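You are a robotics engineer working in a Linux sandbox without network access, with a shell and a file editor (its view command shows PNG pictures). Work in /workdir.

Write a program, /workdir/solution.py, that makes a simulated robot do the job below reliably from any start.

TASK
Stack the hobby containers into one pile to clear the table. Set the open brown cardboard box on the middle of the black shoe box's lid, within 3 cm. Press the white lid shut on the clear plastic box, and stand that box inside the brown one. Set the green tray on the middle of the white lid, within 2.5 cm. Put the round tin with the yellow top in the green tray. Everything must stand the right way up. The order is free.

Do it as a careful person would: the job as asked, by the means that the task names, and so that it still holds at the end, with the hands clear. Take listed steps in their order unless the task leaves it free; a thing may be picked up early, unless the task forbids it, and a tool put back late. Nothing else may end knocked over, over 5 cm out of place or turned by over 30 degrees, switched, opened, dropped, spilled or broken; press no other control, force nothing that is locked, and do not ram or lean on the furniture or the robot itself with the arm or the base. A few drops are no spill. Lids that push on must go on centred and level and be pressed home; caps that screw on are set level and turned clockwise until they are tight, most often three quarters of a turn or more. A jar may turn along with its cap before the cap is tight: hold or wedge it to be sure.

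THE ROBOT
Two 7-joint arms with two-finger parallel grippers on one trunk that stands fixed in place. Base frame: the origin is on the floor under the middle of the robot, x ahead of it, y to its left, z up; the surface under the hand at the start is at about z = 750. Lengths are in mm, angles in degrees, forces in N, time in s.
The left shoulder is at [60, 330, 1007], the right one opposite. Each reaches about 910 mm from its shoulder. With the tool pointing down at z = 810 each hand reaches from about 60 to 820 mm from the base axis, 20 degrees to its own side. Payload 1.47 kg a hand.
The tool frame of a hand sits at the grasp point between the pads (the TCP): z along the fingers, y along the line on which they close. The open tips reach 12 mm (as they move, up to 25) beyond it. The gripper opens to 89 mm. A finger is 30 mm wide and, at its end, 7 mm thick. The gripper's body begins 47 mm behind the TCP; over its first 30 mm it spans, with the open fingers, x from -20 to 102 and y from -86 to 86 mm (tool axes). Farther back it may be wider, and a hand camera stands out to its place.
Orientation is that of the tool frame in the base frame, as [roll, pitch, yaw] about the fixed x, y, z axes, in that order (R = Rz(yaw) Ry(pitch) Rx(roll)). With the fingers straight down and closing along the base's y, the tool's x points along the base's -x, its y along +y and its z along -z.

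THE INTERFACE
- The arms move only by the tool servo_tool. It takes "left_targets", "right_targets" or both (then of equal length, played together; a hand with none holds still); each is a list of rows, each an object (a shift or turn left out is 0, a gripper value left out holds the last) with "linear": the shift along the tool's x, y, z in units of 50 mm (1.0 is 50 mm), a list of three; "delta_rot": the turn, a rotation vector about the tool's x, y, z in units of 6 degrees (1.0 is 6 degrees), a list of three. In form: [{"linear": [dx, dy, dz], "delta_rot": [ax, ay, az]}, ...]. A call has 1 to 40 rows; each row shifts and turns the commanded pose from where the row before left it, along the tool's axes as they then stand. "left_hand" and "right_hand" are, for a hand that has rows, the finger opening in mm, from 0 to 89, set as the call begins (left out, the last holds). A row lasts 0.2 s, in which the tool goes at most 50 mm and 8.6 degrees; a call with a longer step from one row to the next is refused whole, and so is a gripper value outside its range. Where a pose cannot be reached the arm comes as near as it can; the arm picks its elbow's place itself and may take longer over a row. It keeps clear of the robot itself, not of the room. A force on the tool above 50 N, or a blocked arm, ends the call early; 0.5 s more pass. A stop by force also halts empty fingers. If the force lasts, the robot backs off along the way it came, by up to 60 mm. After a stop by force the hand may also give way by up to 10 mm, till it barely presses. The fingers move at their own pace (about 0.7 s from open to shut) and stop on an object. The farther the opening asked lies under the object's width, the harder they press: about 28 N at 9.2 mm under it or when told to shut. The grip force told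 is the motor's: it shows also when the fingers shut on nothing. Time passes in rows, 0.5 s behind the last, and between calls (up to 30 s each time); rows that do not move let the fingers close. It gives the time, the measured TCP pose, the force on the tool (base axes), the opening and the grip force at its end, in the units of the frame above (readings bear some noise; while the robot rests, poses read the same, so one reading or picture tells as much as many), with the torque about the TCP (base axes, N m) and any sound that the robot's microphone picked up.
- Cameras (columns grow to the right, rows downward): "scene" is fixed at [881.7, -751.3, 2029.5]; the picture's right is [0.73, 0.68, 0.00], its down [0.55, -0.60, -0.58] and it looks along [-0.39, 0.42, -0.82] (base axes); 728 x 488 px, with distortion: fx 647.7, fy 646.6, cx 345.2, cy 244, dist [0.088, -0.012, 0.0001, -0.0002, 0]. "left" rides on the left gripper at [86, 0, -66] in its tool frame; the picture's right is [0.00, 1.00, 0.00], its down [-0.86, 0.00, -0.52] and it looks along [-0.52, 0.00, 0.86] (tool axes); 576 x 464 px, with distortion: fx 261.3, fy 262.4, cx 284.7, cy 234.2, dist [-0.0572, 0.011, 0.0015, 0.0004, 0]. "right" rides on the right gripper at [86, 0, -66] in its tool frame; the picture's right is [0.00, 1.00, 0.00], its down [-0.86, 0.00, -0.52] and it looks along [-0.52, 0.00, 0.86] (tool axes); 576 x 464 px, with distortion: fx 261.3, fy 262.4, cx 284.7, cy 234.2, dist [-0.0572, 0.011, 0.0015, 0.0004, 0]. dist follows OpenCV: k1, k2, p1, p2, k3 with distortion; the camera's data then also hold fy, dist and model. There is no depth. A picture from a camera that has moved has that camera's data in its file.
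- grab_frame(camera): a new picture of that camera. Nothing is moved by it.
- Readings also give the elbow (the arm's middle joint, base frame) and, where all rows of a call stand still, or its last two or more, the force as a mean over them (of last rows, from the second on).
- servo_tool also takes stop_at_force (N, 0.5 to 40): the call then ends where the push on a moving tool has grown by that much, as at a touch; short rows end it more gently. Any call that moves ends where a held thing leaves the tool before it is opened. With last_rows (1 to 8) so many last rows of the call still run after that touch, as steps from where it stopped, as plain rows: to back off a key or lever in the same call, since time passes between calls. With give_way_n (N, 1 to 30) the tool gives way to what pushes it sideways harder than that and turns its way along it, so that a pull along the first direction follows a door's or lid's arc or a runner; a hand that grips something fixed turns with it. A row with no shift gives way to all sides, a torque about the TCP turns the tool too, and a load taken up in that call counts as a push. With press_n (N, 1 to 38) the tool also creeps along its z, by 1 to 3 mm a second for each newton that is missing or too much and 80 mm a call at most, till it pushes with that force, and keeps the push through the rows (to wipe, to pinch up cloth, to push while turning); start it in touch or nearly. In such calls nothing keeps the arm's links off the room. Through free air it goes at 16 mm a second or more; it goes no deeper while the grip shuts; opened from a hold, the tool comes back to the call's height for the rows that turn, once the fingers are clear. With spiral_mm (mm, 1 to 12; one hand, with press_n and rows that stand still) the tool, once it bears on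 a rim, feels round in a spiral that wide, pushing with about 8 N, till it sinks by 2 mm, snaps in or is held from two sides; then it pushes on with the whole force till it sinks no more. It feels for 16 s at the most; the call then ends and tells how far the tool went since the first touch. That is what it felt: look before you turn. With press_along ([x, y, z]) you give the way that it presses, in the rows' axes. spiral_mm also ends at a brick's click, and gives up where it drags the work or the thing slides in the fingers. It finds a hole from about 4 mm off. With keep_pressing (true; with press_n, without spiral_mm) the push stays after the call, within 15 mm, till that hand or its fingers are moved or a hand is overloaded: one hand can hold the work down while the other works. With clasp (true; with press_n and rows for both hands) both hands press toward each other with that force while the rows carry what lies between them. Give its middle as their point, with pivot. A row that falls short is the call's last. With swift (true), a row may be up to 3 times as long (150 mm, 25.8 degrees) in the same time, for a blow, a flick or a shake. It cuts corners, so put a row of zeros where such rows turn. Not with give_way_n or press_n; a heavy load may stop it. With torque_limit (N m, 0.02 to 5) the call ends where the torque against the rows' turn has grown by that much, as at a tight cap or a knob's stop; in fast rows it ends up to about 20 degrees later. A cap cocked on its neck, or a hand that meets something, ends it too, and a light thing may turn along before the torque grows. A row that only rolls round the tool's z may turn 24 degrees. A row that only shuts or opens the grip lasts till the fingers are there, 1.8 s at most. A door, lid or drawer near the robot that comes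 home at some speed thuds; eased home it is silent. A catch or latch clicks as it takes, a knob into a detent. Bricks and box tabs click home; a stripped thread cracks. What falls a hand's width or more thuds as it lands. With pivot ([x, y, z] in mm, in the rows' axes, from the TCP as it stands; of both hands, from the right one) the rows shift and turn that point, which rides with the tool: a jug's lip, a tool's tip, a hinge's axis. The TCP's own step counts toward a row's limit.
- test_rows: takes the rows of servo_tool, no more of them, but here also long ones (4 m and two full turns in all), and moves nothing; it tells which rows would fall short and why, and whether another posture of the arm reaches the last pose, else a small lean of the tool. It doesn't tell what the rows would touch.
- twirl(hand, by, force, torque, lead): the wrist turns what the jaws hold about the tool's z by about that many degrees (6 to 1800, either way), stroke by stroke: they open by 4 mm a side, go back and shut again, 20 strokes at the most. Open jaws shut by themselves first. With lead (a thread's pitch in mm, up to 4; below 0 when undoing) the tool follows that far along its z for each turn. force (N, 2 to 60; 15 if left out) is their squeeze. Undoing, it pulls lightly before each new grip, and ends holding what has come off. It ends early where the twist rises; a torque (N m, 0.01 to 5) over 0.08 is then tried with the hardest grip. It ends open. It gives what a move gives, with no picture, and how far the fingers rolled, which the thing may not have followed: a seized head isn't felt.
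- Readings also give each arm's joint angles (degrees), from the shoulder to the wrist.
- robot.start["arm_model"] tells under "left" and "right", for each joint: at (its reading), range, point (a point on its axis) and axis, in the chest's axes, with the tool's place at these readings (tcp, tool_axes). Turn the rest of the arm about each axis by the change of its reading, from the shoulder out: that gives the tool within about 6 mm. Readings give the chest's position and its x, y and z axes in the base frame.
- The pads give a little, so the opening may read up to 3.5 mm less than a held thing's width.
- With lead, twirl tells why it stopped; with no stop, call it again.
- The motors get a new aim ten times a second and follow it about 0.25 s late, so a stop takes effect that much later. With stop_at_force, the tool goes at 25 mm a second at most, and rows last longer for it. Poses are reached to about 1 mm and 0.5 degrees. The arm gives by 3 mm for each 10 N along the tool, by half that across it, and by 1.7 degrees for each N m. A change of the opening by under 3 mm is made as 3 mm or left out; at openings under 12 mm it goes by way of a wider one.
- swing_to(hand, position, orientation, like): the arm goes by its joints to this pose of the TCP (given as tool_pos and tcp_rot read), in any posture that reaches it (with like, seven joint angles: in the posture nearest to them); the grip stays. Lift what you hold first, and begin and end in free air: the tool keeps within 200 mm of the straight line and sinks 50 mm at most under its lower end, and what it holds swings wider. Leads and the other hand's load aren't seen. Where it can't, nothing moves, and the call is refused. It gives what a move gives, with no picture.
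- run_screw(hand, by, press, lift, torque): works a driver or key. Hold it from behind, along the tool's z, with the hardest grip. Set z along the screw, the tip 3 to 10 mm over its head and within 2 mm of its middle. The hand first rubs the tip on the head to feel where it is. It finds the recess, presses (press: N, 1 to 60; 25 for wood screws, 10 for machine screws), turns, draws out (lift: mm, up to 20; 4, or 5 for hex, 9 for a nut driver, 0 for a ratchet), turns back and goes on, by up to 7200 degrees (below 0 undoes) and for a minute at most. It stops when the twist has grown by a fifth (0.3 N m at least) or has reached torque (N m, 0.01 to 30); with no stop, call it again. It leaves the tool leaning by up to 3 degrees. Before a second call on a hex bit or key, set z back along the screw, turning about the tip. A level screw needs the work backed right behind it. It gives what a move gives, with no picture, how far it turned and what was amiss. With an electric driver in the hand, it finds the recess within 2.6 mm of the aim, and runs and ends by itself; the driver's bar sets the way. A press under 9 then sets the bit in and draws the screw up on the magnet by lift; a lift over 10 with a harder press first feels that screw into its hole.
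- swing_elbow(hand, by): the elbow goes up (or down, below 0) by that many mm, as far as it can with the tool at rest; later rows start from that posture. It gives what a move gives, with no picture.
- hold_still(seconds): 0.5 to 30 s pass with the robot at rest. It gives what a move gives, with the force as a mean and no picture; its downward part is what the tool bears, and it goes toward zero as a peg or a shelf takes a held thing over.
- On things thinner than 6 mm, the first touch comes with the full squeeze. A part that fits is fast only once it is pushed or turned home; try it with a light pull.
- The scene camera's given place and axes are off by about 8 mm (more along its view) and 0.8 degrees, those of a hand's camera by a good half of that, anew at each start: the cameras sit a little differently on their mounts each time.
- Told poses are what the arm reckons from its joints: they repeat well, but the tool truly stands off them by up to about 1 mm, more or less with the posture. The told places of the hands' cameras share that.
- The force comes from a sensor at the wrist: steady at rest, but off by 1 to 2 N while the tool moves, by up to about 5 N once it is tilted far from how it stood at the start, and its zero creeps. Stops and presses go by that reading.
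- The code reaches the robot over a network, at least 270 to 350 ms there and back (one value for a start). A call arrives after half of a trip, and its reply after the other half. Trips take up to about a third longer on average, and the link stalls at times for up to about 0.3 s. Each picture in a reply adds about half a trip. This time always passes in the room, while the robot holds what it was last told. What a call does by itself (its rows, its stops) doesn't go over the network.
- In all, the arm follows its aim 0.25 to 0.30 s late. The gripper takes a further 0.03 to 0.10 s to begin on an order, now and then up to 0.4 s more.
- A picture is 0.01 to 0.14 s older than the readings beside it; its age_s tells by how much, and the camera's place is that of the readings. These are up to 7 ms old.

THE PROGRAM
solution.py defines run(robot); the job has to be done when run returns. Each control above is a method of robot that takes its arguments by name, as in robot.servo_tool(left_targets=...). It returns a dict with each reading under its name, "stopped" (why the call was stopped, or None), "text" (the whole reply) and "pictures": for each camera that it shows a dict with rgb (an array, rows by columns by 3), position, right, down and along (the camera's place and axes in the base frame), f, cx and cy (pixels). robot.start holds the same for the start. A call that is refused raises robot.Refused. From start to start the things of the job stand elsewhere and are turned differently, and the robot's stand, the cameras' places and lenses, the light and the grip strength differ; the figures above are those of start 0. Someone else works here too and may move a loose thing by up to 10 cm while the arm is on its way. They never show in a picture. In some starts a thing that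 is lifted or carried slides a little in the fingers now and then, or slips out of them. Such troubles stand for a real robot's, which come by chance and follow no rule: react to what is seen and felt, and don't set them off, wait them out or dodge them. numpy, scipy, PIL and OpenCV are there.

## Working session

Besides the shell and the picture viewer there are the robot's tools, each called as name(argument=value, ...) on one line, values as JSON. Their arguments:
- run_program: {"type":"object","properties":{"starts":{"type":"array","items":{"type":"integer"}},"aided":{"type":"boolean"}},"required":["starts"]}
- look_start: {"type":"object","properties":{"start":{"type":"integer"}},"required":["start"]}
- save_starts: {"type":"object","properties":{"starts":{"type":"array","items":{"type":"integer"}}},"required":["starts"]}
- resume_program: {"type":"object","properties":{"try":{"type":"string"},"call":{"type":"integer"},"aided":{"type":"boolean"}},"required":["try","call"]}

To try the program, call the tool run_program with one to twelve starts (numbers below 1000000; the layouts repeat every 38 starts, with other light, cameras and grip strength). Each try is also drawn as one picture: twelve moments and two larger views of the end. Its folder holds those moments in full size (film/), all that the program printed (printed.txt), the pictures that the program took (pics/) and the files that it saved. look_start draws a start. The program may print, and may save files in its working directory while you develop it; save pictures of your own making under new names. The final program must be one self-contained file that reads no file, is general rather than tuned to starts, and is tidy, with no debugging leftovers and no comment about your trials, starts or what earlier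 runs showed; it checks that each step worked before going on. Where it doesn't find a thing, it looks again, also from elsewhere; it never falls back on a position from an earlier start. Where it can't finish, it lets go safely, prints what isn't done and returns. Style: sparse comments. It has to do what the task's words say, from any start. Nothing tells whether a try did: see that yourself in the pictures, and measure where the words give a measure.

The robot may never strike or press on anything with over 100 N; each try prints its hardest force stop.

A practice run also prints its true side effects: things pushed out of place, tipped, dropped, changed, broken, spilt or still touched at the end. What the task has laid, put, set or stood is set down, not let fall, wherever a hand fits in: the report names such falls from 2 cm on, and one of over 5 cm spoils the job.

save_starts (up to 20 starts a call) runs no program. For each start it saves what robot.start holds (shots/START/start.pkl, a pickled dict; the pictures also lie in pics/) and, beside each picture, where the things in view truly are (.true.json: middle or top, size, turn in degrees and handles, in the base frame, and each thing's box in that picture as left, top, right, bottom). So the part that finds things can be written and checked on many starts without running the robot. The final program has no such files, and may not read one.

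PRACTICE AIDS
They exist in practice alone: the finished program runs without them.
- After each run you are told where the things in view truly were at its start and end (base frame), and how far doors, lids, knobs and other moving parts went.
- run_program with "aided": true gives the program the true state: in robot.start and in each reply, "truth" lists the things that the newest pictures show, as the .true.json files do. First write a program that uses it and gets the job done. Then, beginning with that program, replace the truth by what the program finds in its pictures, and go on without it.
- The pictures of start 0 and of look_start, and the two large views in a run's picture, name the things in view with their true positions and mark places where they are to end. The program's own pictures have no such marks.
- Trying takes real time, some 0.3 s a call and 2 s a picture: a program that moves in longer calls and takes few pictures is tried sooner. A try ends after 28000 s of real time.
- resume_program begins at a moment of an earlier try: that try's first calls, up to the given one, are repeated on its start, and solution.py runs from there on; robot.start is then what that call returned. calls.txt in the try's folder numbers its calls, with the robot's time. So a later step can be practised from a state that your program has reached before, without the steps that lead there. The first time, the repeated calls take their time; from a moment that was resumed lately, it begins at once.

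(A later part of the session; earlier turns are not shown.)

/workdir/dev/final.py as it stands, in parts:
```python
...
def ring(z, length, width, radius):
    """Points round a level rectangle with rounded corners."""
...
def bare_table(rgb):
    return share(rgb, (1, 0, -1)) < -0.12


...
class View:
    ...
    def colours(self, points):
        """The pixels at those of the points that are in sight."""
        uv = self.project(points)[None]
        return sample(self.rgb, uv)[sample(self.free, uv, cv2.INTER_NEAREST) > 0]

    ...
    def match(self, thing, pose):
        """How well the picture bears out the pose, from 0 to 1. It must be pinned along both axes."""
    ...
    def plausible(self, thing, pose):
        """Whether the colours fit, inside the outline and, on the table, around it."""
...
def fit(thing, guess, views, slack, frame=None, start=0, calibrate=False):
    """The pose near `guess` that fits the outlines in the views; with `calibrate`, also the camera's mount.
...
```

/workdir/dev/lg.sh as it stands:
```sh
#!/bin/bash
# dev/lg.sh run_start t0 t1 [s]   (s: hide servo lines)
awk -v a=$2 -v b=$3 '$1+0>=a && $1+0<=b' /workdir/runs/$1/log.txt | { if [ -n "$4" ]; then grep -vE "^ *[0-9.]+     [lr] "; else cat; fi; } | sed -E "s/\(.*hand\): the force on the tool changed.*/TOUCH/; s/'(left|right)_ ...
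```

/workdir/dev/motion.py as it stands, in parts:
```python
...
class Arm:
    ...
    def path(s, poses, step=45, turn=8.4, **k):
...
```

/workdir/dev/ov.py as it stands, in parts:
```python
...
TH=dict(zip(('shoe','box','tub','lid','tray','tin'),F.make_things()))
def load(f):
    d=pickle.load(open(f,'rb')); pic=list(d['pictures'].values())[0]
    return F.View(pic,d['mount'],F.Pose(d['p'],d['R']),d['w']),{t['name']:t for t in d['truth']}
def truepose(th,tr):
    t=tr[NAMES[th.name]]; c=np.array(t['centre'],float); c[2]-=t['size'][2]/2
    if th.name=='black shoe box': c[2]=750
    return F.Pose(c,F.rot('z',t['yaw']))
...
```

run_program(starts=[24,25,26,27,28,29,30,31,32,33], aided=true)

```text
start 24: the program ran to its end; ended at 323 s after 164 calls; force stops 0; side effects: wax tin tipped; parts tray was dropped, not set down; wax tin was dropped, not set down; picture: runs/031_start24/film.png
truly, at the start (base frame, mm): kit box middle [409.0, 497.0, 768.0], turned 2.0 degrees; box lid middle [390.0, 50.0, 852.0], turned 0.0 degrees; lidded parts box middle [324.0, -454.0, 780.0], turned -94.0 degrees; kit box top [409.0, 497.0, 751.0], turned 2.0 degrees; parts tray middle [470.0, -348.0, 758.0], turned 0.0 degrees; lid middle [460.0, -180.0, 763.0], turned -90.0 degrees; tin of beeswax middle [495.0, 273.0, 762.0], turned -158.0 degrees; parts tray top [470.0, -348.0, 751.0], turned 0.0 degrees; shoe box middle [390.0, 50.0, 808.0], turned 0.0 degrees; side panel middle [685.0, 140.0, 807.0], turned 18.0 degrees; front bumper middle [593.0, 27.0, 751.0], turned -12.0 degrees; rear bumper middle [617.0, 60.0, 751.0], turned -49.0 degrees; hub disc middle [636.0, 83.0, 751.0], turned -25.0 degrees; windscreen frame middle [685.0, 168.0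, 789.0], turned 108.0 degrees; hub disc middle [644.0, 22.0, 751.0], turned -132.0 degrees; dashboard middle [666.0, 91.0, 751.0], turned -109.0 degrees
truly, at the end (base frame, mm): kit box middle [390.0, 52.0, 888.0], turned -90.0 degrees; box lid middle [390.0, 50.0, 852.0], turned 0.0 degrees; lidded parts box middle [389.0, 52.0, 902.0], turned 180.0 degrees; kit box top [390.0, 52.0, 871.0], turned -90.0 degrees; parts tray middle [430.0, -174.0, 767.0], turned -2.0 degrees; lid middle [547.0, -266.0, 766.0], turned 177.0 degrees; tin of beeswax middle [446.0, 126.0, 904.0], turned -143.0 degrees; parts tray top [430.0, -175.0, 760.0], turned -2.0 degrees; shoe box middle [390.0, 50.0, 808.0], turned 0.0 degrees; side panel middle [685.0, 140.0, 807.0], turned 18.0 degrees; front bumper middle [593.0, 27.0, 751.0], turned -12.0 degrees; rear bumper middle [617.0, 60.0, 751.0], turned -49.0 degrees; windscreen frame middle [685.0, 168.0, 789.0], turned 108.0 degrees; hub disc middle [636.0, 83.0, 751.0], turned -25.0 degrees; steering wheel middle [688.0, 154.0, 771.0], turned 108.0 degrees; dashboard middle [666.0, 91.0, 751.0], turned -109.0 degrees

start 25: the program ran to its end; ended at 135 s after 68 calls; force stops 0; side effects: kit box was dropped, not set down; kit box was let fall 12 cm into its place; picture: runs/031_start25/film.png
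truly, at the start (base frame, mm): kit box middle [451.0, 410.0, 768.0], turned 50.0 degrees; box lid middle [490.0, 100.0, 852.0], turned 0.0 degrees; lidded parts box middle [549.0, -547.0, 780.0], turned 176.0 degrees; kit box top [451.0, 410.0, 751.0], turned 50.0 degrees; parts tray middle [735.0, -94.0, 758.0], turned 0.0 degrees; lid middle [560.0, -130.0, 763.0], turned -90.0 degrees; tin of beeswax middle [660.0, 300.0, 762.0], turned -90.0 degrees; parts tray top [735.0, -94.0, 751.0], turned 0.0 degrees; shoe box middle [490.0, 100.0, 808.0], turned 0.0 degrees; front bumper middle [693.0, 77.0, 751.0], turned -12.0 degrees
truly, at the end (base frame, mm): kit box middle [457.0, 287.0, 828.0], turned 0.0 degrees; box lid middle [490.0, 100.0, 852.0], turned 0.0 degrees; lidded parts box middle [549.0, -547.0, 780.0], turned 176.0 degrees; kit box top [457.0, 278.0, 815.0], turned 0.0 degrees; parts tray middle [735.0, -94.0, 758.0], turned 0.0 degrees; lid middle [560.0, -130.0, 763.0], turned -90.0 degrees; tin of beeswax middle [660.0, 300.0, 762.0], turned -90.0 degrees; parts tray top [735.0, -94.0, 751.0], turned 0.0 degrees; shoe box middle [490.0, 100.0, 808.0], turned 0.0 degrees

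start 26: the program ran to its end; ended at 344 s after 175 calls; force stops 0; side effects: parts tray tipped; food box tipped; parts tray was dropped, not set down; food box was dropped, not set down; wax tin was dropped, not set down; kit box was dropped, not set down; picture: runs/031_start26/film.png
truly, at the start (base frame, mm): kit box middle [393.0, 557.0, 768.0], turned 21.0 degrees; box lid middle [440.0, 50.0, 852.0], turned 0.0 degrees; lidded parts box middle [422.0, -467.0, 780.0], turned 166.0 degrees; kit box top [393.0, 557.0, 751.0], turned 21.0 degrees; parts tray middle [849.0, -201.0, 758.0], turned 0.0 degrees; lid middle [510.0, -180.0, 763.0], turned -90.0 degrees; tin of beeswax middle [642.0, 264.0, 762.0], turned -4.0 degrees; parts tray top [849.0, -201.0, 751.0], turned 0.0 degrees; shoe box middle [440.0, 50.0, 808.0], turned 0.0 degrees; plywood sheet middle [725.0, -335.0, 751.0], turned -8.0 degrees; display base middle [655.0, -555.0, 756.0], turned -90.0 degrees; hub disc middle [766.0, -305.0, 751.0], turned -8.0 degrees; spoked wheel middle [704.0, -82.0, 751.0], turned 6.0 degrees
truly, at the end (base frame, mm): kit box middle [440.0, 49.0, 888.0], turned 0.0 degrees; box lid middle [440.0, 50.0, 852.0], turned 0.0 degrees; lidded parts box middle [396.0, -496.0, 780.0], turned 176.0 degrees; kit box top [440.0, 49.0, 871.0], turned 0.0 degrees; parts tray middle [539.0, -351.0, 758.0], turned -90.0 degrees; lid middle [510.0, -181.0, 763.0], turned -90.0 degrees; tin of beeswax middle [496.0, 77.0, 884.0], turned -97.0 degrees; parts tray top [539.0, -351.0, 765.0], turned -90.0 degrees; shoe box middle [440.0, 50.0, 808.0], turned 0.0 degrees; front bumper middle [643.0, 27.0, 751.0], turned -12.0 degrees; side panel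 middle [735.0, 140.0, 807.0], turned 18.0 degrees; rear bumper middle [667.0, 60.0, 751.0], turned -49.0 degrees; hub disc middle [686.0, 83.0, 751.0], turned -25.0 degrees; hub disc middle [694.0, 22.0, 751.0], turned -132.0 degrees; axle bar middle [683.0, -20.0, 751.0], turned -80.0 degrees; windscreen frame middle [735.0, 168.0, 789.0], turned 108.0 degrees

start 27: the program ran to its end; ended at 334 s after 164 calls; force stops 0; side effects: parts tray was dropped, not set down; wax tin was dropped, not set down; picture: runs/031_start27/film.png
truly, at the start (base frame, mm): kit box middle [406.0, 270.0, 768.0], turned 59.0 degrees; box lid middle [440.0, 0.0, 852.0], turned 0.0 degrees; lidded parts box middle [375.0, -299.0, 780.0], turned -92.0 degrees; kit box top [406.0, 270.0, 751.0], turned 59.0 degrees; parts tray middle [784.0, -249.0, 758.0], turned 0.0 degrees; lid middle [510.0, -230.0, 763.0], turned -90.0 degrees; tin of beeswax middle [610.0, 200.0, 762.0], turned -90.0 degrees; parts tray top [784.0, -249.0, 751.0], turned 0.0 degrees; shoe box middle [440.0, 0.0, 808.0], turned 0.0 degrees; side panel middle [735.0, 90.0, 807.0], turned 18.0 degrees; front bumper middle [643.0, -23.0, 751.0], turned -12.0 degrees; rear bumper middle [667.0, 10.0, 751.0], turned -49.0 degrees; hub disc middle [686.0, 33.0, 751.0], turned -25.0 degrees; windscreen frame middle [735.0, 118.0, 789.0], turned 108.0 degrees; steering wheel middle [738.0, 104.0, 771.0], turned 108.0 degrees; side panel middle [730.0, 106.0, 757.0], turned 18.0 degrees
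truly, at the end (base frame, mm): kit box middle [438.0, -1.0, 888.0], turned 90.0 degrees; box lid middle [440.0, 0.0, 852.0], turned 0.0 degrees; lidded parts box middle [438.0, 0.0, 902.0], turned -180.0 degrees; parts tray middle [642.0, -171.0, 760.0], turned 3.0 degrees; lid middle [620.0, -274.0, 760.0], turned -172.0 degrees; tin of beeswax middle [478.0, 42.0, 945.0], turned 160.0 degrees; parts tray top [642.0, -171.0, 753.0], turned 3.0 degrees; shoe box middle [440.0, 0.0, 808.0], turned 0.0 degrees; side panel middle [735.0, 90.0, 807.0], turned 18.0 degrees; front bumper middle [643.0, -23.0, 751.0], turned -12.0 degrees; rear bumper middle [667.0, 10.0, 751.0], turned -49.0 degrees; hub disc middle [686.0, 33.0, 751.0], turned -25.0 degrees; windscreen frame middle [735.0, 118.0, 789.0], turned 108.0 degrees; hub disc middle [694.0, -28.0, 751.0], turned -132.0 degrees; axle bar middle [683.0, -70.0, 751.0], turned -80.0 degrees

start 28: the program ran to its end; ended at 298 s after 152 calls; force stops 0; side effects: parts tray was dropped, not set down; wax tin was dropped, not set down; picture: runs/031_start28/film.png
truly, at the start (base frame, mm): kit box middle [355.0, 393.0, 768.0], turned 9.0 degrees; box lid middle [440.0, 50.0, 852.0], turned 0.0 degrees; lidded parts box middle [529.0, -408.0, 780.0], turned -83.0 degrees; kit box top [355.0, 393.0, 751.0], turned 9.0 degrees; parts tray middle [720.0, -171.0, 758.0], turned 0.0 degrees; lid middle [510.0, -180.0, 763.0], turned -90.0 degrees; tin of beeswax middle [561.0, 255.0, 762.0], turned -165.0 degrees; parts tray top [720.0, -171.0, 751.0], turned 0.0 degrees; shoe box middle [440.0, 50.0, 808.0], turned 0.0 degrees; front bumper middle [643.0, 27.0, 751.0], turned -12.0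 degrees; rear bumper middle [667.0, 60.0, 751.0], turned -49.0 degrees; side panel middle [735.0, 140.0, 807.0], turned 18.0 degrees; hub disc middle [686.0, 83.0, 751.0], turned -25.0 degrees; hub disc middle [694.0, 22.0, 751.0], turned -132.0 degrees; axle bar middle [683.0, -20.0, 751.0], turned -80.0 degrees; dashboard middle [716.0, 91.0, 751.0], turned -109.0 degrees
truly, at the end (base frame, mm): kit box middle [445.0, 63.0, 888.0], turned -90.0 degrees; box lid middle [440.0, 50.0, 852.0], turned 0.0 degrees; lidded parts box middle [448.0, -381.0, 780.0], turned -83.0 degrees; kit box top [445.0, 63.0, 871.0], turned -90.0 degrees; parts tray middle [636.0, -220.0, 758.0], turned 5.0 degrees; lid middle [517.0, -177.0, 763.0], turned -93.0 degrees; tin of beeswax middle [492.0, 112.0, 884.0], turned 65.0 degrees; parts tray top [636.0, -220.0, 751.0], turned 5.0 degrees; shoe box middle [440.0, 50.0, 808.0], turned 0.0 degrees; side panel middle [735.0, 140.0, 807.0], turned 18.0 degrees; front bumper middle [643.0, 27.0, 751.0], turned -12.0 degrees; rear bumper middle [667.0, 60.0, 751.0], turned -49.0 degrees; hub disc middle [686.0, 83.0, 751.0], turned -25.0 degrees; windscreen frame middle [735.0, 168.0, 789.0], turned 108.0 degrees; hub disc middle [694.0, 22.0, 751.0], turned -132.0 degrees; dashboard middle [716.0, 91.0, 751.0], turned -109.0 degrees

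start 29: the program ran to its end; ended at 246 s after 121 calls; force stops 0; side effects: food box tipped; wax tin was dropped, not set down; food box was dropped, not set down; lidded parts box was let fall 9 cm into its place; picture: runs/031_start29/film.png
truly, at the start (base frame, mm): kit box middle [341.0, 439.0, 768.0], turned 19.0 degrees; box lid middle [390.0, 50.0, 852.0], turned 0.0 degrees; lidded parts box middle [450.0, -560.0, 780.0], turned 69.0 degrees; kit box top [341.0, 439.0, 751.0], turned 19.0 degrees; parts tray middle [771.0, -151.0, 758.0], turned 0.0 degrees; lid middle [460.0, -180.0, 763.0], turned -90.0 degrees; tin of beeswax middle [463.0, 223.0, 762.0], turned 139.0 degrees; parts tray top [771.0, -151.0, 751.0], turned 0.0 degrees; shoe box middle [390.0, 50.0, 808.0], turned 0.0 degrees; side panel middle [685.0, 140.0, 807.0], turned 18.0 degrees; front bumper middle [593.0, 27.0, 751.0], turned -12.0 degrees; rear bumper middle [617.0, 60.0, 751.0], turned -49.0 degrees; windscreen frame middle [685.0, 168.0, 789.0], turned 108.0 degrees; hub disc middle [636.0, 83.0, 751.0], turned -25.0 degrees; steering wheel middle [688.0, 154.0, 771.0], turned 108.0 degrees; dashboard middle [666.0, 91.0, 751.0], turned -109.0 degrees
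truly, at the end (base frame, mm): kit box middle [391.0, 51.0, 888.0], turned -90.0 degrees; box lid middle [390.0, 47.0, 852.0], turned 0.0 degrees; lidded parts box middle [390.0, 2.0, 912.0], turned 178.0 degrees; kit box top [391.0, 51.0, 871.0], turned -90.0 degrees; parts tray middle [816.0, -183.0, 758.0], turned 0.0 degrees; lid middle [460.0, -180.0, 763.0], turned -90.0 degrees; tin of beeswax middle [408.0, 80.0, 884.0], turned -46.0 degrees; parts tray top [816.0, -183.0, 751.0], turned 0.0 degrees; shoe box middle [390.0, 47.0, 808.0], turned 0.0 degrees; front bumper middle [593.0, 27.0, 751.0], turned -12.0 degrees; rear bumper middle [617.0, 60.0, 751.0], turned -49.0 degrees; side panel middle [685.0, 140.0, 807.0], turned 18.0 degrees; hub disc middle [636.0, 83.0, 751.0], turned -25.0 degrees; hub disc middle [644.0, 22.0, 751.0], turned -132.0 degrees; axle bar middle [633.0, -20.0, 751.0], turned -80.0 degrees; windscreen frame middle [685.0, 168.0, 789.0], turned 108.0 degrees

start 30: the program ran to its end; ended at 307 s after 148 calls; force stops 0; side effects: wax tin tipped; food box tipped; wax tin was dropped, not set down; parts tray was dropped, not set down; food box was dropped, not set down; lidded parts box was let fall 7 cm into its place; picture: runs/031_start30/film.png
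truly, at the start (base frame, mm): kit box middle [417.0, 462.0, 768.0], turned 141.0 degrees; box lid middle [440.0, 100.0, 852.0], turned 0.0 degrees; lidded parts box middle [487.0, -408.0, 780.0], turned 37.0 degrees; kit box top [417.0, 462.0, 751.0], turned 141.0 degrees; parts tray middle [790.0, -119.0, 758.0], turned 0.0 degrees; lid middle [510.0, -130.0, 763.0], turned -90.0 degrees; tin of beeswax middle [656.0, 318.0, 762.0], turned -93.0 degrees; parts tray top [790.0, -119.0, 751.0], turned 0.0 degrees; shoe box middle [440.0, 100.0, 808.0], turned 0.0 degrees
truly, at the end (base frame, mm): kit box middle [439.0, 95.0, 888.0], turned 89.0 degrees; box lid middle [440.0, 96.0, 852.0], turned -1.0 degrees; lidded parts box middle [422.0, 73.0, 913.0], turned 15.0 degrees; parts tray middle [665.0, -152.0, 760.0], turned 44.0 degrees; lid middle [510.0, -131.0, 763.0], turned -90.0 degrees; tin of beeswax middle [543.0, 269.0, 762.0], turned 135.0 degrees; parts tray top [665.0, -152.0, 753.0], turned 44.0 degrees; side panel middle [735.0, 190.0, 807.0], turned 18.0 degrees; windscreen frame middle [735.0, 218.0, 789.0], turned 108.0 degrees; shoe box middle [440.0, 96.0, 808.0], turned -1.0 degrees; wing mirror middle [716.0, 289.0, 751.0], turned 40.0 degrees; steering wheel middle [738.0, 204.0, 771.0], turned 108.0 degrees; side panel middle [730.0, 206.0, 757.0], turned 18.0 degrees; bulkhead middle [758.0, 198.0, 780.0], turned 108.0 degrees; hub disc middle [686.0, 133.0, 751.0], turned -25.0 degrees; rear bumper middle [667.0, 110.0, 751.0], turned -49.0 degrees

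start 31: the program ran to its end; ended at 185 s after 98 calls; force stops 0; side effects: none; picture: runs/031_start31/film.png
truly, at the start (base frame, mm): kit box middle [393.0, 401.0, 768.0], turned 155.0 degrees; box lid middle [440.0, 50.0, 852.0], turned 0.0 degrees; lidded parts box middle [358.0, -163.0, 780.0], turned -170.0 degrees; kit box top [393.0, 401.0, 751.0], turned 155.0 degrees; parts tray middle [789.0, -213.0, 758.0], turned 0.0 degrees; lid middle [510.0, -180.0, 763.0], turned -90.0 degrees; tin of beeswax middle [610.0, 250.0, 762.0], turned -90.0 degrees; parts tray top [789.0, -213.0, 751.0], turned 0.0 degrees; shoe box middle [440.0, 50.0, 808.0], turned 0.0 degrees; side panel middle [735.0, 140.0, 807.0], turned 18.0 degrees; front bumper middle [643.0, 27.0, 751.0], turned -12.0 degrees; rear bumper middle [667.0, 60.0, 751.0], turned -49.0 degrees; hub disc middle [686.0, 83.0, 751.0], turned -25.0 degrees; windscreen frame middle [735.0, 168.0, 789.0], turned 108.0 degrees; steering wheel middle [738.0, 154.0, 771.0], turned 108.0 degrees; side panel middle [730.0, 156.0, 757.0], turned 18.0 degrees
truly, at the end (base frame, mm): kit box middle [440.0, 54.0, 888.0], turned 91.0 degrees; box lid middle [440.0, 50.0, 852.0], turned 0.0 degrees; lidded parts box middle [358.0, -163.0, 780.0], turned -170.0 degrees; kit box top [440.0, 54.0, 872.0], turned 91.0 degrees; parts tray middle [789.0, -213.0, 758.0], turned 0.0 degrees; lid middle [510.0, -180.0, 763.0], turned -90.0 degrees; tin of beeswax middle [610.0, 250.0, 762.0], turned -90.0 degrees; parts tray top [789.0, -213.0, 751.0], turned 0.0 degrees; shoe box middle [440.0, 50.0, 808.0], turned 0.0 degrees; spoked wheel middle [704.0, -82.0, 751.0], turned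 6.0 degrees; front bumper middle [643.0, 27.0, 751.0], turned -12.0 degrees; axle bar middle [683.0, -20.0, 751.0], turned -80.0 degrees; plywood sheet middle [725.0, -335.0, 751.0], turned -8.0 degrees; nose panel middle [712.0, -10.0, 751.0], turned -101.0 degrees; hub disc middle [694.0, 22.0, 751.0], turned -132.0 degrees; rear bumper middle [667.0, 60.0, 751.0], turned -49.0 degrees
Trying again: the clear box is no longer where it was seen.
Trying again: the clear box is no longer where it was seen.
Trying again: the clear box is no longer where it was seen.
Trying again: the clear box is no longer where it was seen.
Trying again: the clear box is no longer where it was seen.
Trying again: the clear box is no longer where it was seen.

start 32: the program ran to its end; ended at 125 s after 64 calls; force stops 0; side effects: kit box was dropped, not set down; kit box was let fall 11 cm into its place; picture: runs/031_start32/film.png
truly, at the start (base frame, mm): kit box middle [421.0, 509.0, 768.0], turned -167.0 degrees; box lid middle [440.0, 50.0, 852.0], turned 0.0 degrees; lidded parts box middle [411.0, -457.0, 780.0], turned 106.0 degrees; kit box top [421.0, 509.0, 751.0], turned -167.0 degrees; parts tray middle [637.0, -206.0, 758.0], turned 0.0 degrees; lid middle [510.0, -180.0, 763.0], turned -90.0 degrees; tin of beeswax middle [610.0, 250.0, 762.0], turned -90.0 degrees; parts tray top [637.0, -206.0, 751.0], turned 0.0 degrees; shoe box middle [440.0, 50.0, 808.0], turned 0.0 degrees; front bumper middle [643.0, 27.0, 751.0], turned -12.0 degrees
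truly, at the end (base frame, mm): kit box middle [381.0, 262.0, 830.0], turned 160.0 degrees; box lid middle [440.0, 49.0, 852.0], turned 0.0 degrees; lidded parts box middle [411.0, -457.0, 780.0], turned 106.0 degrees; kit box top [381.0, 254.0, 816.0], turned 160.0 degrees; parts tray middle [637.0, -206.0, 758.0], turned 0.0 degrees; lid middle [510.0, -180.0, 763.0], turned -90.0 degrees; tin of beeswax middle [610.0, 250.0, 762.0], turned -90.0 degrees; parts tray top [637.0, -206.0, 751.0], turned 0.0 degrees; shoe box middle [440.0, 49.0, 808.0], turned 0.0 degrees

start 33: the program ran to its end; ended at 317 s after 159 calls; force stops 0; side effects: parts tray tipped; food box tipped; parts tray was dropped, not set down; wax tin was dropped, not set down; picture: runs/031_start33/film.png
truly, at the start (base frame, mm): kit box middle [402.0, 234.0, 768.0], turned 178.0 degrees; box lid middle [390.0, 0.0, 852.0], turned 0.0 degrees; lidded parts box middle [337.0, -623.0, 780.0], turned 4.0 degrees; kit box top [402.0, 234.0, 751.0], turned 178.0 degrees; parts tray middle [720.0, -250.0, 758.0], turned 0.0 degrees; lid middle [460.0, -230.0, 763.0], turned -90.0 degrees; tin of beeswax middle [560.0, 200.0, 762.0], turned -90.0 degrees; parts tray top [720.0, -250.0, 751.0], turned 0.0 degrees; shoe box middle [390.0, 0.0, 808.0], turned 0.0 degrees; side panel middle [685.0, 90.0, 807.0], turned 18.0 degrees; front bumper middle [593.0, -23.0, 751.0], turned -12.0 degrees; rear bumper middle [617.0, 10.0, 751.0], turned -49.0 degrees; hub disc middle [636.0, 33.0, 751.0], turned -25.0 degrees; hub disc middle [644.0, -28.0, 751.0], turned -132.0 degrees; display base middle [605.0, -605.0, 756.0], turned -90.0 degrees; axle bar middle [633.0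, -70.0, 751.0], turned -80.0 degrees
truly, at the end (base frame, mm):
```

```bash
cd /workdir && grep -E "DROP|EXP|CRASH|Error" runs/031_*/log.txt | sed 's/runs.//; s/.log.txt//' | cut -c1-150
```

```text
031_start24: 186.0 DROP white lid first view 29 at [408.6, -15.2, 992.9] true [532.0, -266.0, 769.0] 173.0 10
031_start24: 245.8 DROP green tray first view 39 at [426.9, -149.6, 984.5] true [430.0, -174.0, 767.0] -2.0 6
031_start24: 307.3 DROP round tin first view 49 at [421.6, 103.1, 999.3] true [446.0, 126.0, 904.0] -143.0 144
031_start25: 118.1 DROP brown box first view 21 at [480.3, 167.4, 939.2] true [457.0, 287.0, 828.0] 0.0 36
031_start26: 105.2 DROP brown box first view 17 at [420.5, 414.2, 927.7] true [407.0, 357.0, 768.0] -20.0 0
031_start26: 204.2 DROP clear box first view 33 at [428.5, -241.3, 964.5] true [396.0, -496.0, 780.0] 176.0 180
031_start26: 264.9 DROP green tray first view 43 at [700.8, -132.6, 971.0] true [539.0, -351.0, 758.0] -90.0 180
031_start26: 327.6 DROP round tin first view 53 at [484.7, 92.0, 964.1] true [496.0, 77.0, 884.0] -97.0 0
031_start27: 190.2 DROP white lid first view 29 at [485.5, -150.0, 986.8] true [620.0, -274.0, 760.0] -172.0 178
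031_start27: 251.5 DROP green tray first view 39 at [648.5, -155.2, 983.6] true [642.0, -171.0, 760.0] 3.0 1
031_start27: 318.0 DROP round tin first view 49 at [476.6, 37.6, 1005.6] true [478.0, 42.0, 945.0] 160.0 0
031_start28: 105.4 DROP brown box first view 17 at [428.1, 80.2, 930.0] true [415.0, 79.0, 888.0] -84.0 0
031_start28: 168.5 EXP fail the clear box has been moved
031_start28: 217.2 DROP green tray first view 36 at [608.3, -99.2, 966.2] true [636.0, -220.0, 758.0] 5.0 0
031_start28: 281.6 DROP round tin first view 46 at [478.3, 116.2, 992.1] true [492.0, 112.0, 884.0] 65.0 0
031_start29: 149.2 DROP clear box first view 23 at [395.5, -4.4, 969.2] true [396.0, 28.0, 912.0] 176.0 80
031_start29: 176.1 EXP fail the green tray has been moved
031_start29: 229.8 DROP round tin first view 36 at [394.0, 66.0, 969.6] true [408.0, 80.0, 884.0] -46.0 0
031_start30: 151.9 DROP clear box first view 23 at [447.0, 2.6, 971.7] true [423.0, 75.0, 913.0] 15.0 81
031_start30: 225.8 DROP green tray first view 35 at [656.1, -59.9, 970.6] true [665.0, -152.0, 760.0] 44.0 1
031_start30: 290.1 DROP round tin first view 45 at [548.8, 213.4, 966.0] true [543.0, 269.0, 762.0] 135.0 180
031_start31: 184.9 EXP stop the clear box is no longer where it was seen
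031_start32: 109.0 DROP brown box first view 19 at [439.8, 313.7, 935.8] true [381.0, 262.0, 830.0] 160.0 28
031_start33: 105.6 DROP brown box first view 17 at [391.2, 52.7, 937.6] true [393.0, 74.0, 888.0] 179.0 0
031_start33: 184.2 EXP fail the clear box slipped out
031_start33: 234.0 DROP green tray first view 37 at [452.3, -67.9, 966.8] true [720.0, -250.0, 758.0] 0.0 0
031_start33: 300.1 DROP round tin first view 47 at [416.0, 23.9, 968.0] true [560.0, 200.0, 762.0] -90.0 0
```

```bash
cd /workdir && dev/lg.sh 031_start31 112 135 | head -30; ls runs/031_start31/*confirm* | head -5; dev/lg.sh 031_start33 160 200 | head -30
```

```text
 112.7 r 9 {h: 34.0} [367.5, -217.8, 942.9] [-173.9, 0.1, 10.2] F [0.1, -0.3, 0.1] w 34.0 
 112.7 SEE 20 confirm clear box 0.93 [358.6, -164.5, 750.0] y9.9 t0.0 ERR [-0.3, 1.6, 0.5] -0.1 (true t0)
 115.2 r 5 [365.7, -207.9, 851.6] [-173.9, 0.1, 9.8] F [0.0, -0.4, 0.1] w 33.6 
 115.2 SEE 21 confirm clear box 0.00 NONE
 115.2 SAY Trying again: the clear box is no longer where it was seen.
 117.8 r 3 {h: 33.6} [365.7, -208.1, 851.7] [-173.9, 0.1, 9.8] F [-0.05, -0.46, 0.06] w 33.6 
 119.9 r 6 [367.6, -215.2, 921.4] [-173.9, 0.1, 9.7] F [0.0, -0.4, -0.1] w 34.0 
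 122.8 r 10 [358.2, -164.9, 970.4] [-179.9, 0.0, 29.0] F [0.0, -0.4, 0.1] w 34.0 
 122.8 SEE 22 inspect clear box 0.97 [358.8, -164.5, 750.0] y10.1 t0.0 ERR [-0.5, 1.6, 0.5] 0.1 (true t0)
 122.8 PLAN clear box right [0.0, -37.2, 34.0] head 10.1 tilt 6.0
 125.9 r 8 {h: 34.0} [367.7, -217.6, 943.3] [-174.0, -0.1, 10.1] F [-0.1, -0.3, 0.1] w 34.0 
 125.9 SEE 23 confirm clear box 0.92 [358.7, -164.4, 750.0] y9.9 t0.0 ERR [-0.4, 1.5, 0.5] -0.1 (true t0)
 128.4 r 5 [366.1, -208.0, 851.2] [-174.0, -0.2, 10.1] F [-0.1, -0.3, -0.1] w 34.0 
 128.4 SEE 24 confirm clear box 0.00 NONE
 128.4 SAY Trying again: the clear box is no longer where it was seen.
 130.8 r 3 {h: 34.0} [366.1, -208.1, 851.4] [-174.0, -0.2, 10.1] F [-0.06, -0.33, -0.07] w 34.0 
 132.9 r 6 [368.6, -215.6, 921.1] [-174.0, -0.2, 10.1] F [0.1, -0.2, -0.2] w 34.0 
runs/031_start31/s014_confirm.pkl
runs/031_start31/s015_confirm.pkl
runs/031_start31/s020_confirm.pkl
runs/031_start31/s021_confirm.pkl
runs/031_start31/s023_confirm.pkl
 160.3 l 12 [339.4, 450.6, 1100.5] [179.8, 0.4, 0.2] F [-0.4, 0.7, 0.2] w 30.0 
 162.9 r 9 [335.6, -624.2, 970.7] [-180.0, 0.2, -47.2] F [0.4, 0.7, -0.3] w 88.8 
 162.9 SEE 29 inspect clear box 0.93 [337.3, -623.8, 750.0] y4.2 t0.0 ERR [0.2, -0.9, 0.5] 0.2 (true t0)
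 162.9 PLAN clear box right [0.0, 37.2, 34.0] head 4.2 tilt 6.0
 166.8 r 12 {h: 34.0} [333.4, -569.8, 943.1] [173.9, -0.3, 4.3] F [0.2, 0.4, -0.1] w 34.4 
 166.8 SEE 30 confirm clear box 0.97 [337.5, -624.1, 750.0] y4.5 t0.0 ERR [0.4, -1.1, 0.5] 0.5 (true t0)
 169.2 r 5 [333.5, -580.2, 851.6] [174.1, -0.1, 4.8] F [0.0, 0.5, -0.2] w 34.4 
 169.2 SEE 31 confirm clear box 0.96 [337.5, -624.2, 750.0] y4.5 t0.0 ERR [0.4, -1.2, 0.5] 0.5 (true t0)
 171.1 r 2 [334.5, -579.7, 851.5] [173.8, 0.3, 4.3] F [0.1, 0.8, -0.3] w 34.4 
 175.4 r 17 {'saf': 3} [335.2, -587.1, 783.9] [174.1, 0.0, 4.3] F [0.0, 0.4, -0.5] w 34.4 
 177.3 r 3 {h: 0.0} [334.9, -587.1, 783.7] [174.1, 0.0, 4.2] F [0.04, 0.58, -0.21] w 3.2 
 177.3 TRACK 32 pick clear box 0.87 [338.0, -625.7, 749.3] y4.5 t0.5 ERR [1.1, -0.9, -0.2] 0.5 (true t0)
 179.5 r 4 [335.1, -587.6, 796.2] [174.1, 0.0, 4.2] F [0.1, 0.6, -1.3] w 3.2 
 182.2 r 9 [335.0, -586.4, 985.3] [174.2, 0.0, 4.3] F [0.1, 0.3, -1.1] w 3.2 
 184.2 r 28 [344.6, -469.1, 984.7] [173.9, -0.1, 3.7] F [0.1, 0.0, -0.5] w 0.0 row 7 (right hand): the held thing left the tool; the commanded ['heard: thud']
 184.2 EXP fail the clear box slipped out
 186.1 r 3 {h: 20.0} [345.0, -468.9, 985.0] [174.0, -0.1, 3.7] F [-0.03, 0.55, -0.34] w 20.0 
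 188.2 r 6 [343.5, -461.5, 1054.5] [174.0, -0.1, 3.8] F [-0.1, 0.3, -0.8] w 20.0 
 188.2 SEE 0 overviews green tray 0.99 [721.7, -244.8, 740.1] y-0.6 t2.6 ERR [1.5, 5.5, -9.9] -0.6 (true t0)
 192.2 r 14 [691.7, -249.7, 911.9] [179.7, -11.2, 7.2] F [-0.1, 0.4, -0.6] w 20.0 
 192.2 SEE 33 inspect green tray 0.99 [720.7, -251.5, 750.0] y0.0 t0.0 ERR [0.7, -1.5, 0.0] 0.0 (true t0)
 192.2 PLAN green tray right [0.0, -43.5, 29.0] head 0.0 tilt 0.0
 195.6 r 10 {h: 26.0} [720.1, -294.9, 938.7] [-179.9, 0.1, 0.1] F [0.2, 1.0, -0.6] w 26.0 
 195.6 SEE 34 confirm green tray 0.99 [719.8, -251.8, 750.0] y0.0 t0.0 ERR [-0.2, -1.8, -0.0] 0.0 (true t0)
 198.2 r 6 [720.7, -295.7, 807.2] [-180.0, 0.1, 0.1] F [-0.1, 0.8, -0.1] w 26.0 
 198.2 SEE 35 confirm green tray 0.95 [720.0, -250.9, 750.0] y0.2 t0.0 ERR [-0.0, -0.9, -0.0] 0.2 (true t0)
```

```bash
cd /workdir && R=runs/031_start31; python dev/ov.py dev/m.png $R/s020_confirm.pkl:tub:FLAT $R/s021_confirm.pkl:tub:FLAT; python - <<'EOF'
import sys; sys.path.insert(0,'/workdir/dev')
from ov import *
v,tr=load('runs/031_start31/s021_confirm.pkl'); th=TH['tub']; p=F.fit(th,truepose(th,tr),[v],F.LOOSE)
print(v.match(th,p),v.plausible(th,p))
around=v.colours(p@F.ring(th.height,*(2*th.half+40),th.half.min())); print(F.bare_table(around).astype(int))
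EOF
grep -E "DROP|EXP|thud" runs/031_start33/log.txt | cut -c1-200
```

```text
runs/031_start31/s020_confirm.pkl tub [ 358.6 -164.4  749.5] -170.1 0.0 0.94
runs/031_start31/s021_confirm.pkl tub [ 358.4 -164.4  749.5] -170.0 0.0 0.96
0.9851851851851852 False
[0 0 0 0 1 1 1 1 0 0 0 1 1 1 0 0 0 0 0 0]
 105.6 DROP brown box first view 17 at [391.2, 52.7, 937.6] true [393.0, 74.0, 888.0] 179.0 0
 184.2     r 28  [344.6, -469.1, 984.7] [173.9, -0.1, 3.7] F [0.1, 0.0, -0.5] w 0.0 row 7 (right hand): the held thing left the tool; the commanded  ['heard: thud']
 184.2 EXP fail the clear box slipped out
 218.4     r 3 {'right_hand': 14.0} [451.8, -93.1, 1012.5] [152.2, -0.5, -0.1] F [0.24, -0.26, -0.82] w 14.0  ['heard: thud']
 234.0 DROP green tray first view 37 at [452.3, -67.9, 966.8] true [720.0, -250.0, 758.0] 0.0 0
 300.1 DROP round tin first view 47 at [416.0, 23.9, 968.0] true [560.0, 200.0, 762.0] -90.0 0
```

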